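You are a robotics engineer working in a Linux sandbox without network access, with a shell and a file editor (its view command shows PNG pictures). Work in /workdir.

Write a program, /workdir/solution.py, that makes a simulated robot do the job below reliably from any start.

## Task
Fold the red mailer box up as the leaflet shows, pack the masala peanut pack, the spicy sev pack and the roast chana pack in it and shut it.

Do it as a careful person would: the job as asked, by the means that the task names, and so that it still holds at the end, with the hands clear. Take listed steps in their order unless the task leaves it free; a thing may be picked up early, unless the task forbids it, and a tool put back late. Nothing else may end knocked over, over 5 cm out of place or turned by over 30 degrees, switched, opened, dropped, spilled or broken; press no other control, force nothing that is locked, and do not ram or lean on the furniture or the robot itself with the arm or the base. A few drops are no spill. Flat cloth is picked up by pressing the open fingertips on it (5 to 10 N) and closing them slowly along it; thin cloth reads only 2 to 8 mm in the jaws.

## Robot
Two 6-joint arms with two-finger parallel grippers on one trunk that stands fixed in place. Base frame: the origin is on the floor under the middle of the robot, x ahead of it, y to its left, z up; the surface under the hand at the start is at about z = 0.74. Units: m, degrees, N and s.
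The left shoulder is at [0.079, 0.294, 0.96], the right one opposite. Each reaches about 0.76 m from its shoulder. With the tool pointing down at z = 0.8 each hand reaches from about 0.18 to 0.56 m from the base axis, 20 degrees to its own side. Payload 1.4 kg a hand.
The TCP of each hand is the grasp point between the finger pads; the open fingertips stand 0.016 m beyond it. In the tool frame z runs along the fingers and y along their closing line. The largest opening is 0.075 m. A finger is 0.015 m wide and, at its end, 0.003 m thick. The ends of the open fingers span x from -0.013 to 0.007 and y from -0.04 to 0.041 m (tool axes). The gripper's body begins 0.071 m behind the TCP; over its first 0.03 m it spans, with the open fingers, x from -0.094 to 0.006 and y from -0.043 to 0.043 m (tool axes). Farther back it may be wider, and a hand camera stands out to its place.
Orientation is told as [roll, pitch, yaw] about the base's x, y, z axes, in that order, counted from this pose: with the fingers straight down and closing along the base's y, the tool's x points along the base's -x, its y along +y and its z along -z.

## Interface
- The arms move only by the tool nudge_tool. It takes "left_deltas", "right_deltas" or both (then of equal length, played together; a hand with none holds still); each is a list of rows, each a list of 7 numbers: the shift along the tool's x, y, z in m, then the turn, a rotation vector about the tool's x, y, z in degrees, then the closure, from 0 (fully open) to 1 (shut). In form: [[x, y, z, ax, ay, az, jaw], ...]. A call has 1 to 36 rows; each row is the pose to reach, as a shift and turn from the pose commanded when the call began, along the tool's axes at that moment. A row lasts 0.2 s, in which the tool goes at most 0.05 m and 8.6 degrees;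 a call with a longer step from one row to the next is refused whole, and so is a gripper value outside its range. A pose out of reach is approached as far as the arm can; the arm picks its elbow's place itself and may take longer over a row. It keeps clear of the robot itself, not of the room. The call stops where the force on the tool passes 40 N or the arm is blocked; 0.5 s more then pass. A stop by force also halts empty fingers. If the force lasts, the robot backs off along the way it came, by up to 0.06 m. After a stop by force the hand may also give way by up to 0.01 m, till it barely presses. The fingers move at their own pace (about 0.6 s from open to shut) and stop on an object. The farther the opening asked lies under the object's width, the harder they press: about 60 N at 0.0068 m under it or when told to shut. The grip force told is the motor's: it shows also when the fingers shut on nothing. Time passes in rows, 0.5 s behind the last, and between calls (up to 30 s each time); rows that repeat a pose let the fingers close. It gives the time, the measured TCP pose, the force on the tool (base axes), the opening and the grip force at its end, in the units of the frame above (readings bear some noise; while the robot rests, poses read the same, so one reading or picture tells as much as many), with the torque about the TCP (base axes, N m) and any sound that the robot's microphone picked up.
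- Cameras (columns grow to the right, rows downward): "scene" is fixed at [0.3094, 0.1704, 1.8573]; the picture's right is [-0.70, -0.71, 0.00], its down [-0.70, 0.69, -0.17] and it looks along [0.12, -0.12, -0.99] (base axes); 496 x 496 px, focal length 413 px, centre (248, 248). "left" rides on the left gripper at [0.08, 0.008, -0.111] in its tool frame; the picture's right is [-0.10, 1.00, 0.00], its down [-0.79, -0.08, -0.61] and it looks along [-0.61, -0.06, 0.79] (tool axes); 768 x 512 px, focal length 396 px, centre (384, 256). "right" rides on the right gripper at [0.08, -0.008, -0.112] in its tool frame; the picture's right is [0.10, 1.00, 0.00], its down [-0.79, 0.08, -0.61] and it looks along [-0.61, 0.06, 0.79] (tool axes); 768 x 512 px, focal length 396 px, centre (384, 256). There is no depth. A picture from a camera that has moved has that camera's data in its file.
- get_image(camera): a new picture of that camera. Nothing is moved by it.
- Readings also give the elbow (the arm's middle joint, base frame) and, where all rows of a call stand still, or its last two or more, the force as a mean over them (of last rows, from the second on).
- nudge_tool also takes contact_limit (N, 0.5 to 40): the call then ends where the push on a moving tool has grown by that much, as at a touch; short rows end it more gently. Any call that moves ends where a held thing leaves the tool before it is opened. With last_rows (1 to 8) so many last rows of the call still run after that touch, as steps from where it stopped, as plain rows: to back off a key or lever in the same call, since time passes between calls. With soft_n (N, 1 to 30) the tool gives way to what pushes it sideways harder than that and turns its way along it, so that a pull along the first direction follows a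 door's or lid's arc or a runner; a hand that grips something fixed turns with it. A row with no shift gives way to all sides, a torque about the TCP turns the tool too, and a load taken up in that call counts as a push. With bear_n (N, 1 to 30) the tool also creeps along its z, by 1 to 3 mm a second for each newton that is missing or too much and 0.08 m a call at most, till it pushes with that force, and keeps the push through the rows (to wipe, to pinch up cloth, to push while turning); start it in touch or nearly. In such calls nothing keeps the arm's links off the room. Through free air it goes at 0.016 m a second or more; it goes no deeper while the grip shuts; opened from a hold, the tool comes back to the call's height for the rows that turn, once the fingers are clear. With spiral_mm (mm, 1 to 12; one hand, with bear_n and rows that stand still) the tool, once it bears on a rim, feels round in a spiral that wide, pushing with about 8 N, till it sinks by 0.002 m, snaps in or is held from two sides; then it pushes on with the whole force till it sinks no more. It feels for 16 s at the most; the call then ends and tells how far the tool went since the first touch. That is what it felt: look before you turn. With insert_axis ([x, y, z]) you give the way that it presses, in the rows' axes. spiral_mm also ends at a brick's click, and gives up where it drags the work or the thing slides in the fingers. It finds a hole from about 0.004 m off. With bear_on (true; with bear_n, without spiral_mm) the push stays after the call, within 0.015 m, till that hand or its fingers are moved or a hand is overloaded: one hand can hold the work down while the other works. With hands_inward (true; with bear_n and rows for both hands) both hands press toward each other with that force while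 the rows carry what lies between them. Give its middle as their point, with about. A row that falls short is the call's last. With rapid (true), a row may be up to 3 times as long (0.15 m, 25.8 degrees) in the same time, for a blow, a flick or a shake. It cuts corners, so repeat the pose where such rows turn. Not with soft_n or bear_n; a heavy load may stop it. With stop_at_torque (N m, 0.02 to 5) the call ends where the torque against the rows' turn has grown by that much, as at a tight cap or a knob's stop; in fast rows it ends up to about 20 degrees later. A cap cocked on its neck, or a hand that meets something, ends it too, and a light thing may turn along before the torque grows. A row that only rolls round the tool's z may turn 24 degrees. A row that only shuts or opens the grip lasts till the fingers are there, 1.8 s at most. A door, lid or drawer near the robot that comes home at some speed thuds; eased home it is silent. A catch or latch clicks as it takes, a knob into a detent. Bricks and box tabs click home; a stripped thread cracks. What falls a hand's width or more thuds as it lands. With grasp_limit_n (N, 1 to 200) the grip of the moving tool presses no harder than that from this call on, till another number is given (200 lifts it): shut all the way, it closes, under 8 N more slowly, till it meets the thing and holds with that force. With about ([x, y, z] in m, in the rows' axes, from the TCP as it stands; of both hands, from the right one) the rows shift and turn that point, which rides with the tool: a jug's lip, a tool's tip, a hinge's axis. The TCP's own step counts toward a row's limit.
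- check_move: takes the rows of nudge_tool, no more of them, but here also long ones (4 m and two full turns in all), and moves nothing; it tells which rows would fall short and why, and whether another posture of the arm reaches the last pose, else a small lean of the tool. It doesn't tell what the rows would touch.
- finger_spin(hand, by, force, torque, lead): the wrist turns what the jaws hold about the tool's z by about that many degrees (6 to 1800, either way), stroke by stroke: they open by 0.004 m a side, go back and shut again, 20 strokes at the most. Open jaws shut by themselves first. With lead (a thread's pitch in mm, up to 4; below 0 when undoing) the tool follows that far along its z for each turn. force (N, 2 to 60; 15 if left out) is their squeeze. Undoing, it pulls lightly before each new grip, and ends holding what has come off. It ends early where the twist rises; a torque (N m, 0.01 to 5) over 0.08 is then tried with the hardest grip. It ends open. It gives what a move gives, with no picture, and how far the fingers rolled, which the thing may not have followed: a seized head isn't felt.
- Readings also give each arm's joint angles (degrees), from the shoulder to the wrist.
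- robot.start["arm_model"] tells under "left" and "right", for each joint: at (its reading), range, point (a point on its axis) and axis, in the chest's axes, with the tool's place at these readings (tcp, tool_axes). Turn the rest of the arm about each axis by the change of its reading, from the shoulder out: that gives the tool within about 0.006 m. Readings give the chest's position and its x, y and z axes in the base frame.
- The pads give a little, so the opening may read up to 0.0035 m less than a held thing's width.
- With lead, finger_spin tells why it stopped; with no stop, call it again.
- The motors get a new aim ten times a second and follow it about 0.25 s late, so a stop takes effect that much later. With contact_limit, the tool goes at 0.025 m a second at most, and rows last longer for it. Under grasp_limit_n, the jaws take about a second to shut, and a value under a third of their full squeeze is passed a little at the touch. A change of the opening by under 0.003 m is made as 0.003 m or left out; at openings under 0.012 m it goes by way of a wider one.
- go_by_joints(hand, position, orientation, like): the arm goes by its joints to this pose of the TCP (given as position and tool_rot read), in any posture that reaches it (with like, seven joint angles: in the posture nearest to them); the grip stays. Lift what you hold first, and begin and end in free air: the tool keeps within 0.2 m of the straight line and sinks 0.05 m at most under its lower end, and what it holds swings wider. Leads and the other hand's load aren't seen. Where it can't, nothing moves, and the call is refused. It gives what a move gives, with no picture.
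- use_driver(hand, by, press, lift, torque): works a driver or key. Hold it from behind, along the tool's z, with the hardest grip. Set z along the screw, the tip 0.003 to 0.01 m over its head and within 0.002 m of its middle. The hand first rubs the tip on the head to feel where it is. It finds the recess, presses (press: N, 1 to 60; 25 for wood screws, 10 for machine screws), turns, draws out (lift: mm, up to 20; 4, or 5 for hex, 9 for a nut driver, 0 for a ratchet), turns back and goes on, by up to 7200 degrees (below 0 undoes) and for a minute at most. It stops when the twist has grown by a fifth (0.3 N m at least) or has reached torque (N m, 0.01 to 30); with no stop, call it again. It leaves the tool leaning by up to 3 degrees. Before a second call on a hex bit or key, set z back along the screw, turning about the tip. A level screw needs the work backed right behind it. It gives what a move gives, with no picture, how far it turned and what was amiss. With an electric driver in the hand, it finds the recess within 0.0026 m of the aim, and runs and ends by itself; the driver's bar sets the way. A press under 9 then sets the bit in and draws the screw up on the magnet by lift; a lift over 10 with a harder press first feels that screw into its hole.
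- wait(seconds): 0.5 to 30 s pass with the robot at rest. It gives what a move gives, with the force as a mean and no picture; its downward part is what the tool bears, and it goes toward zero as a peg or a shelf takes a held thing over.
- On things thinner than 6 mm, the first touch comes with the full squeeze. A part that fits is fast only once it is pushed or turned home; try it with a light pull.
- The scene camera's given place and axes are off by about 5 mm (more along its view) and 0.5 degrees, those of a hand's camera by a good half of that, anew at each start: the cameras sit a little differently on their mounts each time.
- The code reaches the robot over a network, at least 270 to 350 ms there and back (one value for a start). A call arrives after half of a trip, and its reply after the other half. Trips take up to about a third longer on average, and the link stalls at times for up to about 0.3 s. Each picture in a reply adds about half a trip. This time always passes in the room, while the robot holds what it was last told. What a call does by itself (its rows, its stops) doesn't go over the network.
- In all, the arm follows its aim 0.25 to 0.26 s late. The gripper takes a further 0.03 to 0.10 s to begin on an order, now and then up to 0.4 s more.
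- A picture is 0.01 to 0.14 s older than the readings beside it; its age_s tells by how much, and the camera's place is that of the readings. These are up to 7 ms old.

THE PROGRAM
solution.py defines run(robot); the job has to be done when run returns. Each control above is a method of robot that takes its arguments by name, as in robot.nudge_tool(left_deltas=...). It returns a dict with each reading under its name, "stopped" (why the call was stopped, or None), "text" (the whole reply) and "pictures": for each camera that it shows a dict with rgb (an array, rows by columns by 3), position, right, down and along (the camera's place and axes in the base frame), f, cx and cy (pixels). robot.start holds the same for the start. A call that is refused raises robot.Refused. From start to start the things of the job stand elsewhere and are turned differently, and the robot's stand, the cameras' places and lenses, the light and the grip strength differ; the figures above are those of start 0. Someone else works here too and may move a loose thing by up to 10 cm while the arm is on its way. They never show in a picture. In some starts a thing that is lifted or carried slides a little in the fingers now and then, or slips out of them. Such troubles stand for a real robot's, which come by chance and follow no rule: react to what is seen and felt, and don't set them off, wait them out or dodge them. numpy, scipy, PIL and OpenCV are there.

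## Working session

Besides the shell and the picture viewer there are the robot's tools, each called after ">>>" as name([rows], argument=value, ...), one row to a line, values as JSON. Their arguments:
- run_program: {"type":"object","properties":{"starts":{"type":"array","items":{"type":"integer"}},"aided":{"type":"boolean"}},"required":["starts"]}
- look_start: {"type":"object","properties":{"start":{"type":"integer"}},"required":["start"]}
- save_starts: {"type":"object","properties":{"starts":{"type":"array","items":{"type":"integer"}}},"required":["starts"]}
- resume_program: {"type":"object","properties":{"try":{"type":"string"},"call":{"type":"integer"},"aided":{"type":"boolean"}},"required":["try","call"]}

Start 0 reads:
time: 0.0
left_position: [0.3485, 0.1852, 0.9517]
left_tool_rot: [-0.3, 0.2, 0.0]
left_wrist_force: [-0.2, 0.3, -0.4]
left_wrist_torque: [0.0, -0.02, 0.0]
left_grip_width: 0.075
left_grip_force: 0.0
left_joint angles: [18.9, 17.7, 0.0, 90.5, 71.8, 89.6, 18.8]
left_elbow: [0.155, 0.268, 1.2111]
right_position: [0.3235, -0.5272, 0.9513]
right_tool_rot: [-1.0, 0.0, -0.2]
right_wrist_force: [-0.5, 0.1, 0.2]
right_wrist_torque: [0.02, -0.02, -0.03]
right_grip_width: 0.075
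right_grip_force: 0.0
right_joint angles: [-36.1, 24.2, 0.0, 81.7, 73.5, 90.8, -35.9]
right_elbow: [0.1639, -0.3752, 1.201]
chest position: [0.0001, -0.0001, 0.96]
chest axes: [[1.0, 0.0, 0.0], [0.0, 1.0, 0.0], [0.0, 0.0, 1.0]]
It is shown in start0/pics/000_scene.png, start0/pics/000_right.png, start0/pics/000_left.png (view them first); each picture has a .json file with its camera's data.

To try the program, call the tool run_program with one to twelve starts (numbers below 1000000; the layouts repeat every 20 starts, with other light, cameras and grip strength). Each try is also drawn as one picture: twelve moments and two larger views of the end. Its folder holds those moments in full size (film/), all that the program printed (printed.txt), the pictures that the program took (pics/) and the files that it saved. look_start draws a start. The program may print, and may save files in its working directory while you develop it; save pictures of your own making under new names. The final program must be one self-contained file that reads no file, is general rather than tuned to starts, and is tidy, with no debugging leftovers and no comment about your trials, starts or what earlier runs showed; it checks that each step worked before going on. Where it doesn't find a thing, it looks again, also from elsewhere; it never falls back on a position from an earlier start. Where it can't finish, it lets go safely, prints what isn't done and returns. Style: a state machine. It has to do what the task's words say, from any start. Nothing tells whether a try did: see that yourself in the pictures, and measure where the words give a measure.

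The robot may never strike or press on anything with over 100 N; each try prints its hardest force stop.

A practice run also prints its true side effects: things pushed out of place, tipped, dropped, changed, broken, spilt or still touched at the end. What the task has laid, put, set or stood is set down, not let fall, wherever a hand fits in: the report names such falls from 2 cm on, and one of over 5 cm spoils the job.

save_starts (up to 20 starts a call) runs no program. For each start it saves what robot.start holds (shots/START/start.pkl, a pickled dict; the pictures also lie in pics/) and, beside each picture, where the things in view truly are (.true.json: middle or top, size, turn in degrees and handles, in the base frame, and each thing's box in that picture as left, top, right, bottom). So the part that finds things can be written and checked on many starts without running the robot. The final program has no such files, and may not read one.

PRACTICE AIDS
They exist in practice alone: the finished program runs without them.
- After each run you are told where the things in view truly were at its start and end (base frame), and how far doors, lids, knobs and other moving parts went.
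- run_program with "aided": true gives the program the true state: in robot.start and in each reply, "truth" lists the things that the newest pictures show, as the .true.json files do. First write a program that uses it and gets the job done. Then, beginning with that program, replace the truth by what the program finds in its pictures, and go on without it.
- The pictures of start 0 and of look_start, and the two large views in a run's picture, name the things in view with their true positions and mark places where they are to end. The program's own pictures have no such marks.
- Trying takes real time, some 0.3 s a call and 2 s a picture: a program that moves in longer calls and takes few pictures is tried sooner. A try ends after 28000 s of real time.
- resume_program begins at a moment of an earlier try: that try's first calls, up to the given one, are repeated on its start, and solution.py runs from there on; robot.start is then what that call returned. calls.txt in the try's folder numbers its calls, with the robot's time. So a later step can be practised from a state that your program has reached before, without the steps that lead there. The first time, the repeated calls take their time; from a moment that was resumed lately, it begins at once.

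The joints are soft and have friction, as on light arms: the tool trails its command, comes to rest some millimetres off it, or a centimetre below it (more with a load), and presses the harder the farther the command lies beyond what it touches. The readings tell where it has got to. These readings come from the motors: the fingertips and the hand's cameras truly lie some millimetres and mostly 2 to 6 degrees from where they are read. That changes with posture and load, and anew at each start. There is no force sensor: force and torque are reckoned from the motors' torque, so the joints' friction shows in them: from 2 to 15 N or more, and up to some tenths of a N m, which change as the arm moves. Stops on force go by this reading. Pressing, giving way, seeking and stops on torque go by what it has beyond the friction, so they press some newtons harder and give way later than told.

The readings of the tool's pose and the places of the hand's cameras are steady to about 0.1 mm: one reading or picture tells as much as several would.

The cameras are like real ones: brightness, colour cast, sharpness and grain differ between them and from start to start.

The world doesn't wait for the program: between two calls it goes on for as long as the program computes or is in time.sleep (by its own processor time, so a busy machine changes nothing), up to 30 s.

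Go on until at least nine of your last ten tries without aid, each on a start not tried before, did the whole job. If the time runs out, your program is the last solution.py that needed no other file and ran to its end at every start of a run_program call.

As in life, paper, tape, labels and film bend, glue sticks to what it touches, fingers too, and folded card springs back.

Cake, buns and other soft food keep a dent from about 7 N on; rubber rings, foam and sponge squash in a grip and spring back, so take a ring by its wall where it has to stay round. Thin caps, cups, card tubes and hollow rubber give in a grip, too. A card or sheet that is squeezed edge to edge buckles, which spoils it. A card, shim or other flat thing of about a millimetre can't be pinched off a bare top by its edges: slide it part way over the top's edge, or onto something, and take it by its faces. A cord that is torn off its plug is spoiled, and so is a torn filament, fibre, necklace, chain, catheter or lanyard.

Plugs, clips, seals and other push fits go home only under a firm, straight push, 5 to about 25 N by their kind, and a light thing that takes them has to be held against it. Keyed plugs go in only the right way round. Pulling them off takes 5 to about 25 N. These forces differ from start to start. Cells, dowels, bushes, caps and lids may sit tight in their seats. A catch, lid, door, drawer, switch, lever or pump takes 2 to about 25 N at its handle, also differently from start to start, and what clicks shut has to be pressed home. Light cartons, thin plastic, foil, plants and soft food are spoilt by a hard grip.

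```bash
cd /workdir; ls -laR . | head -50; nproc; free -g; python3 -c "import cv2, scipy, numpy; print(cv2.__version__, scipy.__version__, numpy.__version__)"; cat start0/pics/*.json
```

```text
.:
total 16
drwxr-xr-x  4 agent agent 4096 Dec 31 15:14 .
drwxr-xr-x 22 root  root  4096 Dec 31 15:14 ..
drwxr-xr-x  2 agent agent 4096 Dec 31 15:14 pics
drwxr-xr-x  3 agent agent 4096 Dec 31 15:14 start0

./pics:
total 8
drwxr-xr-x 2 agent agent 4096 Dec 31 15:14 .
drwxr-xr-x 4 agent agent 4096 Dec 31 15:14 ..

./start0:
total 12
drwxr-xr-x 3 agent agent 4096 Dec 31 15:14 .
drwxr-xr-x 4 agent agent 4096 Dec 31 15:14 ..
drwxr-xr-x 2 agent agent 4096 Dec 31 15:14 pics

./start0/pics:
total 1428
drwxr-xr-x 2 agent agent   4096 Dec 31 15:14 .
drwxr-xr-x 3 agent agent   4096 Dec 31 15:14 ..
-rw-r--r-- 1 agent agent    197 Jan  1  1970 000_left.json
-rw-r--r-- 1 agent agent 601935 Jan  1  1970 000_left.png
-rw-r--r-- 1 agent agent    200 Jan  1  1970 000_right.json
-rw-r--r-- 1 agent agent 421980 Jan  1  1970 000_right.png
-rw-r--r-- 1 agent agent    199 Jan  1  1970 000_scene.json
-rw-r--r-- 1 agent agent 411886 Jan  1  1970 000_scene.png
2
               total        used        free      shared  buff/cache   available
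Mem:               3           0           3           0           0           3
Swap:              0           0           0
4.12.0 1.16.1 2.3.5
{"position": [0.2677, 0.1947, 1.0637], "right": [0.0988, 0.9951, -0.006], "down": [0.789, -0.0746, 0.6098], "along": [0.6064, -0.065, -0.7925], "f": 396.2, "cx": 384.0, "cy": 256.0, "age_s": 0.031}{"position": [0.2447, -0.5339, 1.0625], "right": [-0.0938, 0.9954, -0.0169], "down": [0.7881, 0.0845, 0.6098], "along": [0.6084, 0.0438, -0.7924], "f": 396.2, "cx": 384.0, "cy": 256.0, "age_s": 0.043}{"position": [0.3094, 0.1704, 1.8573], "right": [-0.7009, -0.7133, 0.0], "down": [-0.7031, 0.6908, -0.1686], "along": [0.1203, -0.1182, -0.9857], "f": 413.2, "cx": 248.0, "cy": 248.0, "age_s": 0.034}
```

View /workdir/start0/pics/000_scene.png

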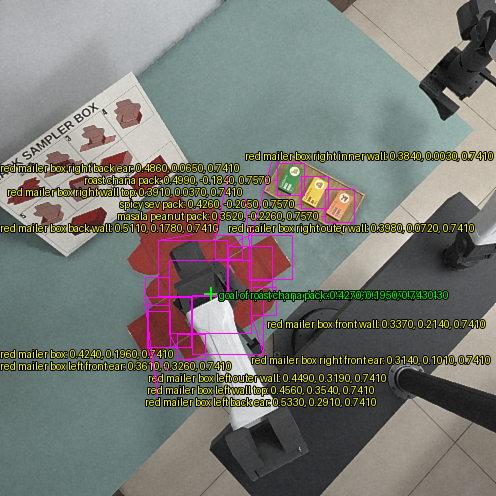

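View /workdir/start0/pics/000_right.png

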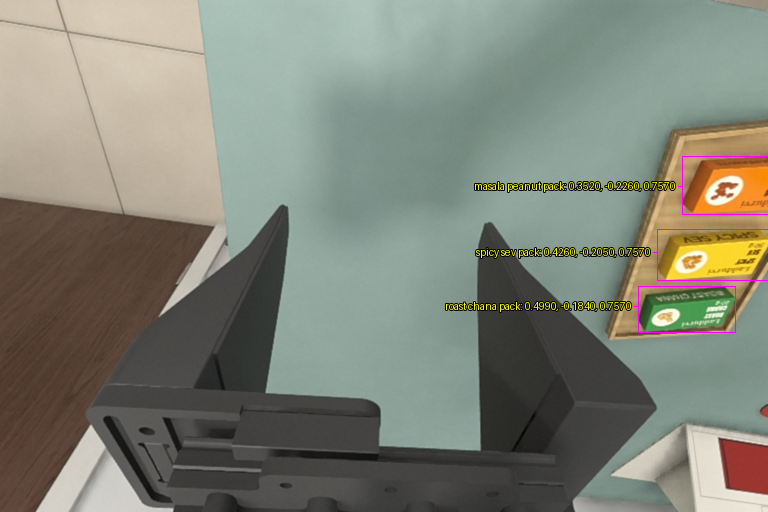

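View /workdir/start0/pics/000_left.png

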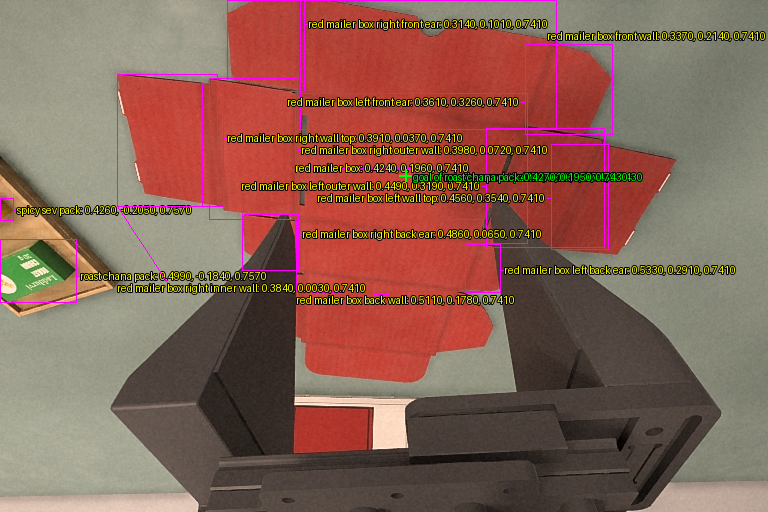

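>>> save_starts(starts=[0,1,2,3,4,5,6,7,8,9,10,11,12,13,14,15,16,17,18,19])

```text
shots/0: start.pkl, pics/000_scene.true.json, pics/000_right.true.json, pics/000_left.true.json
shots/1: start.pkl, pics/000_scene.true.json, pics/000_right.true.json, pics/000_left.true.json
shots/2: start.pkl, pics/000_scene.true.json, pics/000_right.true.json, pics/000_left.true.json
shots/3: start.pkl, pics/000_scene.true.json, pics/000_right.true.json, pics/000_left.true.json
shots/4: start.pkl, pics/000_scene.true.json, pics/000_right.true.json, pics/000_left.true.json
shots/5: start.pkl, pics/000_scene.true.json, pics/000_right.true.json, pics/000_left.true.json
shots/6: start.pkl, pics/000_scene.true.json, pics/000_right.true.json, pics/000_left.true.json
shots/7: start.pkl, pics/000_scene.true.json, pics/000_right.true.json, pics/000_left.true.json
shots/8: start.pkl, pics/000_scene.true.json, pics/000_right.true.json, pics/000_left.true.json
shots/9: start.pkl, pics/000_scene.true.json, pics/000_right.true.json, pics/000_left.true.json
shots/10: start.pkl, pics/000_scene.true.json, pics/000_right.true.json, pics/000_left.true.json
shots/11: start.pkl, pics/000_scene.true.json, pics/000_right.true.json, pics/000_left.true.json
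shots/12: start.pkl, pics/000_scene.true.json, pics/000_right.true.json, pics/000_left.true.json
shots/13: start.pkl, pics/000_scene.true.json, pics/000_right.true.json, pics/000_left.true.json
shots/14: start.pkl, pics/000_scene.true.json, pics/000_right.true.json, pics/000_left.true.json
shots/15: start.pkl, pics/000_scene.true.json, pics/000_right.true.json, pics/000_left.true.json
shots/16: start.pkl, pics/000_scene.true.json, pics/000_right.true.json, pics/000_left.true.json
shots/17: start.pkl, pics/000_scene.true.json, pics/000_right.true.json, pics/000_left.true.json
shots/18: start.pkl, pics/000_scene.true.json, pics/000_right.true.json, pics/000_left.true.json
shots/19: start.pkl, pics/000_scene.true.json, pics/000_right.true.json, pics/000_left.true.json
```

```bash
cd /workdir; ls -R shots/0; python3 -c "
import json
for c in ['scene','left','right']:
    d=json.load(open(f'shots/0/pics/000_{c}.true.json'))
    print(c, type(d))
    if isinstance(d,list):
        for x in d: print(x)
    else:
        for k,v in d.items():
            if isinstance(v,list):
                for x in v: print(k,x)
            else: print(k,v)
"; python3 -c "
import pickle
d=pickle.load(open('shots/0/start.pkl','rb'))
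for k,v in d.items():
    if k!='pictures': print(k,':',v)
"
```

```text
shots/0:
pics
start.pkl

shots/0/pics:
000_left.json
000_left.png
000_left.true.json
000_right.json
000_right.png
000_right.true.json
000_scene.json
000_scene.png
000_scene.true.json
scene <class 'dict'>
time_s 0.0
things {'name': 'red mailer box', 'centre': [0.424, 0.196, 0.741], 'size': [0.186, 0.113, 0.003], 'yaw': -102.0, 'tilt': 0, 'foot_top_z': [0.74, 0.743], 'box': [169, 260, 251, 333]}
things {'name': 'masala peanut pack', 'centre': [0.352, -0.226, 0.757], 'size': [0.078, 0.042, 0.018], 'yaw': -77.0, 'tilt': 0, 'foot_top_z': [0.748, 0.766], 'box': [325, 189, 354, 222]}
things {'name': 'red mailer box inside', 'top': [0.427, 0.195, 0.743], 'size': [0.142, 0.086], 'yaw': -102.0}
things {'name': 'spicy sev pack', 'centre': [0.426, -0.205, 0.757], 'size': [0.078, 0.042, 0.018], 'yaw': -74.0, 'tilt': 0, 'foot_top_z': [0.748, 0.766], 'box': [301, 176, 328, 208]}
things {'name': 'roast chana pack', 'centre': [0.499, -0.184, 0.757], 'size': [0.078, 0.042, 0.018], 'yaw': -71.0, 'tilt': 0, 'foot_top_z': [0.748, 0.766], 'box': [277, 163, 304, 195]}
things {'name': 'red mailer box front wall', 'centre': [0.337, 0.214, 0.741], 'moves': 'turns', 'axis': [0.2, 0.98, 0.0], 'pivot': [0.368, 0.207, 0.741], 'now': 0.0, 'shut_open': [90.0, 0.0], 'box': [192, 295, 263, 354]}
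things {'name': 'red mailer box right front ear', 'centre': [0.314, 0.101, 0.741], 'handles': [[0.314, 0.081, 0.741]], 'moves': 'turns', 'axis': [-0.98, 0.2, 0.0], 'pivot': [0.317, 0.126, 0.741], 'now': -0.0, 'shut_open': [90.0, 0.0], 'box': [251, 287, 276, 315]}
things {'name': 'red mailer box right outer wall', 'centre': [0.398, 0.072, 0.741], 'moves': 'turns', 'axis': [-0.98, 0.2, 0.0], 'pivot': [0.405, 0.104, 0.741], 'now': -0.0, 'shut_open': [90.0, 0.0], 'box': [228, 246, 272, 294]}
things {'name': 'red mailer box left front ear', 'centre': [0.361, 0.326, 0.741], 'handles': [[0.369, 0.344, 0.741]], 'moves': 'turns', 'axis': [0.98, -0.2, 0.0], 'pivot': [0.354, 0.302, 0.741], 'now': -0.0, 'shut_open': [90.0, 0.0], 'box': [177, 334, 205, 359]}
things {'name': 'red mailer box right wall top', 'centre': [0.391, 0.037, 0.741], 'moves': 'turns', 'axis': [-0.98, 0.2, 0.0], 'pivot': [0.391, 0.041, 0.741], 'now': 0.0, 'shut_open': [90.0, 0.0], 'box': [249, 246, 272, 280]}
things {'name': 'red mailer box back wall', 'centre': [0.511, 0.178, 0.741], 'moves': 'turns', 'axis': [-0.2, -0.98, 0.0], 'pivot': [0.479, 0.184, 0.741], 'now': -0.0, 'shut_open': [90.0, 0.0], 'box': [158, 240, 227, 296]}
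things {'name': 'red mailer box left outer wall', 'centre': [0.449, 0.319, 0.741], 'moves': 'turns', 'axis': [0.98, -0.2, 0.0], 'pivot': [0.442, 0.287, 0.741], 'now': -0.0, 'shut_open': [90.0, 0.0], 'box': [148, 297, 191, 347]}
things {'name': 'red mailer box right back ear', 'centre': [0.486, 0.065, 0.741], 'handles': [[0.478, 0.047, 0.741]], 'moves': 'turns', 'axis': [-0.98, 0.2, 0.0], 'pivot': [0.493, 0.09, 0.741], 'now': 0.0, 'shut_open': [90.0, 0.0], 'box': [215, 235, 242, 259]}
things {'name': 'red mailer box right inner wall', 'centre': [0.384, 0.003, 0.741], 'handles': [[0.379, -0.021, 0.741]], 'moves': 'turns', 'axis': [-0.98, 0.2, 0.0], 'pivot': [0.39, 0.034, 0.741], 'now': 0.0, 'shut_open': [90.0, 0.0], 'box': [251, 235, 292, 279]}
things {'name': 'red mailer box left wall top', 'centre': [0.456, 0.354, 0.741], 'moves': 'turns', 'axis': [0.98, -0.2, 0.0], 'pivot': [0.456, 0.351, 0.741], 'now': 0.0, 'shut_open': [90.0, 0.0], 'box': [147, 311, 170, 347]}
things {'name': 'red mailer box left back ear', 'centre': [0.533, 0.291, 0.741], 'handles': [[0.533, 0.31, 0.741]], 'moves': 'turns', 'axis': [0.98, -0.2, 0.0], 'pivot': [0.53, 0.266, 0.741], 'now': 0.0, 'shut_open': [90.0, 0.0], 'box': [145, 277, 169, 305]}
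left <class 'dict'>
time_s 0.0
things {'name': 'red mailer box', 'centre': [0.424, 0.196, 0.741], 'size': [0.186, 0.113, 0.003], 'yaw': -102.0, 'tilt': 0, 'foot_top_z': [0.74, 0.743], 'box': [295, 93, 527, 243]}
things {'name': 'masala peanut pack', 'centre': [0.352, -0.226, 0.757], 'size': [0.078, 0.042, 0.018], 'yaw': -77.0, 'tilt': 0, 'foot_top_z': [0.748, 0.766]}
things {'name': 'red mailer box inside', 'top': [0.427, 0.195, 0.743], 'size': [0.142, 0.086], 'yaw': -102.0}
things {'name': 'spicy sev pack', 'centre': [0.426, -0.205, 0.757], 'size': [0.078, 0.042, 0.018], 'yaw': -74.0, 'tilt': 0, 'foot_top_z': [0.748, 0.766], 'box': [0, 198, 13, 220]}
things {'name': 'roast chana pack', 'centre': [0.499, -0.184, 0.757], 'size': [0.078, 0.042, 0.018], 'yaw': -71.0, 'tilt': 0, 'foot_top_z': [0.748, 0.766], 'box': [0, 239, 76, 302]}
things {'name': 'red mailer box front wall', 'centre': [0.337, 0.214, 0.741], 'moves': 'turns', 'axis': [0.2, 0.98, 0.0], 'pivot': [0.368, 0.207, 0.741], 'now': 0.0, 'shut_open': [90.0, 0.0], 'box': [300, 0, 556, 129]}
things {'name': 'red mailer box right front ear', 'centre': [0.314, 0.101, 0.741], 'handles': [[0.314, 0.081, 0.741]], 'moves': 'turns', 'axis': [-0.98, 0.2, 0.0], 'pivot': [0.317, 0.126, 0.741], 'now': -0.0, 'shut_open': [90.0, 0.0], 'box': [227, 0, 304, 91]}
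things {'name': 'red mailer box right outer wall', 'centre': [0.398, 0.072, 0.741], 'moves': 'turns', 'axis': [-0.98, 0.2, 0.0], 'pivot': [0.405, 0.104, 0.741], 'now': -0.0, 'shut_open': [90.0, 0.0], 'box': [209, 78, 297, 219]}
things {'name': 'red mailer box left front ear', 'centre': [0.361, 0.326, 0.741], 'handles': [[0.369, 0.344, 0.741]], 'moves': 'turns', 'axis': [0.98, -0.2, 0.0], 'pivot': [0.354, 0.302, 0.741], 'now': -0.0, 'shut_open': [90.0, 0.0], 'box': [525, 44, 612, 134]}
things {'name': 'red mailer box right wall top', 'centre': [0.391, 0.037, 0.741], 'moves': 'turns', 'axis': [-0.98, 0.2, 0.0], 'pivot': [0.391, 0.041, 0.741], 'now': 0.0, 'shut_open': [90.0, 0.0], 'box': [202, 83, 223, 206]}
things {'name': 'red mailer box back wall', 'centre': [0.511, 0.178, 0.741], 'moves': 'turns', 'axis': [-0.2, -0.98, 0.0], 'pivot': [0.479, 0.184, 0.741], 'now': -0.0, 'shut_open': [90.0, 0.0], 'box': [296, 219, 483, 291]}
things {'name': 'red mailer box left outer wall', 'centre': [0.449, 0.319, 0.741], 'moves': 'turns', 'axis': [0.98, -0.2, 0.0], 'pivot': [0.442, 0.287, 0.741], 'now': -0.0, 'shut_open': [90.0, 0.0], 'box': [486, 128, 604, 247]}
things {'name': 'red mailer box right back ear', 'centre': [0.486, 0.065, 0.741], 'handles': [[0.478, 0.047, 0.741]], 'moves': 'turns', 'axis': [-0.98, 0.2, 0.0], 'pivot': [0.493, 0.09, 0.741], 'now': 0.0, 'shut_open': [90.0, 0.0], 'box': [242, 214, 298, 270]}
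things {'name': 'red mailer box right inner wall', 'centre': [0.384, 0.003, 0.741], 'handles': [[0.379, -0.021, 0.741]], 'moves': 'turns', 'axis': [-0.98, 0.2, 0.0], 'pivot': [0.39, 0.034, 0.741], 'now': 0.0, 'shut_open': [90.0, 0.0], 'box': [117, 74, 217, 206]}
things {'name': 'red mailer box left wall top', 'centre': [0.456, 0.354, 0.741], 'moves': 'turns', 'axis': [0.98, -0.2, 0.0], 'pivot': [0.456, 0.351, 0.741], 'now': 0.0, 'shut_open': [90.0, 0.0], 'box': [551, 144, 608, 249]}
things {'name': 'red mailer box left back ear', 'centre': [0.533, 0.291, 0.741], 'handles': [[0.533, 0.31, 0.741]], 'moves': 'turns', 'axis': [0.98, -0.2, 0.0], 'pivot': [0.53, 0.266, 0.741], 'now': 0.0, 'shut_open': [90.0, 0.0], 'box': [465, 244, 500, 292]}
right <class 'dict'>
time_s 0.0
things {'name': 'red mailer box', 'centre': [0.424, 0.196, 0.741], 'size': [0.186, 0.113, 0.003], 'yaw': -102.0, 'tilt': 0, 'foot_top_z': [0.74, 0.743]}
things {'name': 'masala peanut pack', 'centre': [0.352, -0.226, 0.757], 'size': [0.078, 0.042, 0.018], 'yaw': -77.0, 'tilt': 0, 'foot_top_z': [0.748, 0.766], 'box': [682, 156, 768, 214]}
things {'name': 'red mailer box inside', 'top': [0.427, 0.195, 0.743], 'size': [0.142, 0.086], 'yaw': -102.0}
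things {'name': 'spicy sev pack', 'centre': [0.426, -0.205, 0.757], 'size': [0.078, 0.042, 0.018], 'yaw': -74.0, 'tilt': 0, 'foot_top_z': [0.748, 0.766], 'box': [657, 229, 768, 280]}
things {'name': 'roast chana pack', 'centre': [0.499, -0.184, 0.757], 'size': [0.078, 0.042, 0.018], 'yaw': -71.0, 'tilt': 0, 'foot_top_z': [0.748, 0.766], 'box': [638, 286, 735, 332]}
things {'name': 'red mailer box front wall', 'centre': [0.337, 0.214, 0.741], 'moves': 'turns', 'axis': [0.2, 0.98, 0.0], 'pivot': [0.368, 0.207, 0.741], 'now': 0.0, 'shut_open': [90.0, 0.0]}
things {'name': 'red mailer box right front ear', 'centre': [0.314, 0.101, 0.741], 'handles': [[0.314, 0.081, 0.741]], 'moves': 'turns', 'axis': [-0.98, 0.2, 0.0], 'pivot': [0.317, 0.126, 0.741], 'now': -0.0, 'shut_open': [90.0, 0.0]}
things {'name': 'red mailer box right outer wall', 'centre': [0.398, 0.072, 0.741], 'moves': 'turns', 'axis': [-0.98, 0.2, 0.0], 'pivot': [0.405, 0.104, 0.741], 'now': -0.0, 'shut_open': [90.0, 0.0]}
things {'name': 'red mailer box left front ear', 'centre': [0.361, 0.326, 0.741], 'handles': [[0.369, 0.344, 0.741]], 'moves': 'turns', 'axis': [0.98, -0.2, 0.0], 'pivot': [0.354, 0.302, 0.741], 'now': -0.0, 'shut_open': [90.0, 0.0]}
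things {'name': 'red mailer box right wall top', 'centre': [0.391, 0.037, 0.741], 'moves': 'turns', 'axis': [-0.98, 0.2, 0.0], 'pivot': [0.391, 0.041, 0.741], 'now': 0.0, 'shut_open': [90.0, 0.0]}
things {'name': 'red mailer box back wall', 'centre': [0.511, 0.178, 0.741], 'moves': 'turns', 'axis': [-0.2, -0.98, 0.0], 'pivot': [0.479, 0.184, 0.741], 'now': -0.0, 'shut_open': [90.0, 0.0]}
things {'name': 'red mailer box left outer wall', 'centre': [0.449, 0.319, 0.741], 'moves': 'turns', 'axis': [0.98, -0.2, 0.0], 'pivot': [0.442, 0.287, 0.741], 'now': -0.0, 'shut_open': [90.0, 0.0]}
things {'name': 'red mailer box right back ear', 'centre': [0.486, 0.065, 0.741], 'handles': [[0.478, 0.047, 0.741]], 'moves': 'turns', 'axis': [-0.98, 0.2, 0.0], 'pivot': [0.493, 0.09, 0.741], 'now': 0.0, 'shut_open': [90.0, 0.0]}
things {'name': 'red mailer box right inner wall', 'centre': [0.384, 0.003, 0.741], 'handles': [[0.379, -0.021, 0.741]], 'moves': 'turns', 'axis': [-0.98, 0.2, 0.0], 'pivot': [0.39, 0.034, 0.741], 'now': 0.0, 'shut_open': [90.0, 0.0]}
things {'name': 'red mailer box left wall top', 'centre': [0.456, 0.354, 0.741], 'moves': 'turns', 'axis': [0.98, -0.2, 0.0], 'pivot': [0.456, 0.351, 0.741], 'now': 0.0, 'shut_open': [90.0, 0.0]}
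things {'name': 'red mailer box left back ear', 'centre': [0.533, 0.291, 0.741], 'handles': [[0.533, 0.31, 0.741]], 'moves': 'turns', 'axis': [0.98, -0.2, 0.0], 'pivot': [0.53, 0.266, 0.741], 'now': 0.0, 'shut_open': [90.0, 0.0]}
stopped : None
text : time: 0.0
left_position: [0.3485, 0.1852, 0.9517]
left_tool_rot: [-0.3, 0.2, 0.0]
left_wrist_force: [-0.2, 0.3, -0.4]
left_wrist_torque: [0.0, -0.02, 0.0]
left_grip_width: 0.075
left_grip_force: 0.0
left_joint angles: [18.9, 17.7, 0.0, 90.5, 71.8, 89.6, 18.8]
left_elbow: [0.155, 0.268, 1.2111]
right_position: [0.3235, -0.5272, 0.9513]
right_tool_rot: [-1.0, 0.0, -0.2]
right_wrist_force: [-0.5, 0.1, 0.2]
right_wrist_torque: [0.02, -0.02, -0.03]
right_grip_width: 0.075
right_grip_force: 0.0
right_joint angles: [-36.1, 24.2, 0.0, 81.7, 73.5, 90.8, -35.9]
right_elbow: [0.1639, -0.3752, 1.201]
chest position: [0.0001, -0.0001, 0.96]
chest axes: [[1.0, 0.0, 0.0], [0.0, 1.0, 0.0], [0.0, 0.0, 1.0]]
time : 0.0
left_position : [0.3485, 0.1852, 0.9517]
left_tool_rot : [-0.3, 0.2, 0.0]
left_wrist_force : [-0.2, 0.3, -0.4]
left_wrist_torque : [0.0, -0.02, 0.0]
left_grip_width : 0.075
left_grip_force : 0.0
left_joint angles : [18.9, 17.7, 0.0, 90.5, 71.8, 89.6, 18.8]
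left_elbow : [0.155, 0.268, 1.2111]
right_position : [0.3235, -0.5272, 0.9513]
right_tool_rot : [-1.0, 0.0, -0.2]
right_wrist_force : [-0.5, 0.1, 0.2]
right_wrist_torque : [0.02, -0.02, -0.03]
right_grip_width : 0.075
right_grip_force : 0.0
right_joint angles : [-36.1, 24.2, 0.0, 81.7, 73.5, 90.8, -35.9]
right_elbow : [0.1639, -0.3752, 1.201]
chest position : [0.0001, -0.0001, 0.96]
chest axes : [[1.0, 0.0, 0.0], [0.0, 1.0, 0.0], [0.0, 0.0, 1.0]]
arm_model : {'left': {'at': [18.88, 17.71, 0.0, 90.49, 71.84, 89.62, 18.84], 'range': [[-148.0, 173.0], [-88.0, 118.0], [0.0, 0.0], [2.0, 175.0], [-88.0, 88.0], [2.0, 178.0], [-118.0, 118.0]], 'point': [[0.06, 0.3, -0.0409], [0.0789, 0.2935, 0.0], [0.0789, 0.2935, 0.0], [0.1549, 0.2675, 0.2515], [0.3928, 0.1861, 0.232], [0.4302, 0.1734, 0.158], [0.3927, 0.186, 0.1227]], 'axis': [[0.0, 0.0, -1.0], [0.3236, 0.9462, 0.0], [0.0, 0.0, 0.0], [0.3236, 0.9462, 0.0], [0.3236, 0.9462, 0.0], [0.9462, -0.3236, -0.0007], [0.0029, 0.0061, 1.0]], 'slides': [False, False, False, False, False, False, False], 'tcp': [0.3483, 0.1852, -0.0082], 'tool_axes': [[-1.0, 0.0008, 0.0028], [0.0008, 1.0, -0.0061], [-0.0029, -0.0061, -1.0]]}, 'right': {'at': [-36.11, 24.18, 0.0, 81.69, 73.55, 90.83, -35.91], 'range': [[-148.0, 173.0], [-88.0, 118.0], [0.0, 0.0], [2.0, 175.0], [-88.0, 88.0], [2.0, 178.0], [-118.0, 118.0]], 'point': [[0.06, -0.3, -0.0409], [0.0762, -0.3118, 0.0], [0.0762, -0.3118, 0.0], [0.1635, -0.3755, 0.2408], [0.3672, -0.524, 0.2315], [0.3997, -0.5478, 0.1579], [0.3678, -0.5251, 0.1222]], 'axis': [[0.0, 0.0, 1.0], [0.5893, 0.8079, 0.0], [0.0, 0.0, 0.0], [0.5893, 0.8079, 0.0], [0.5893, 0.8079, 0.0], [-0.8079, 0.5893, -0.0101], [-0.0003, -0.0177, -0.9998]], 'slides': [False, False, False, False, False, False, False], 'tcp': [0.3237, -0.5273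, -0.0087], 'tool_axes': [[-1.0, 0.0035, 0.0003], [0.0035, 0.9998, -0.0177], [-0.0003, -0.0177, -0.9998]]}}
```

```bash
cd /workdir; python3 -c "
from PIL import Image
import numpy as np
ims=[Image.open(f'shots/{i}/pics/000_scene.png').convert('RGB') for i in range(20)]
for k in range(2):
    W=Image.new('RGB',(496*4,496*3))
    for j,im in enumerate(ims[k*12:(k+1)*12]):
        W.paste(im,((j%4)*496,(j//4)*496))
    W.save(f'pics/m{k}.png')
im=ims[0].resize((1488,1488),Image.LANCZOS); im.save('pics/s0.png')
"
```

```text
(no output)
```

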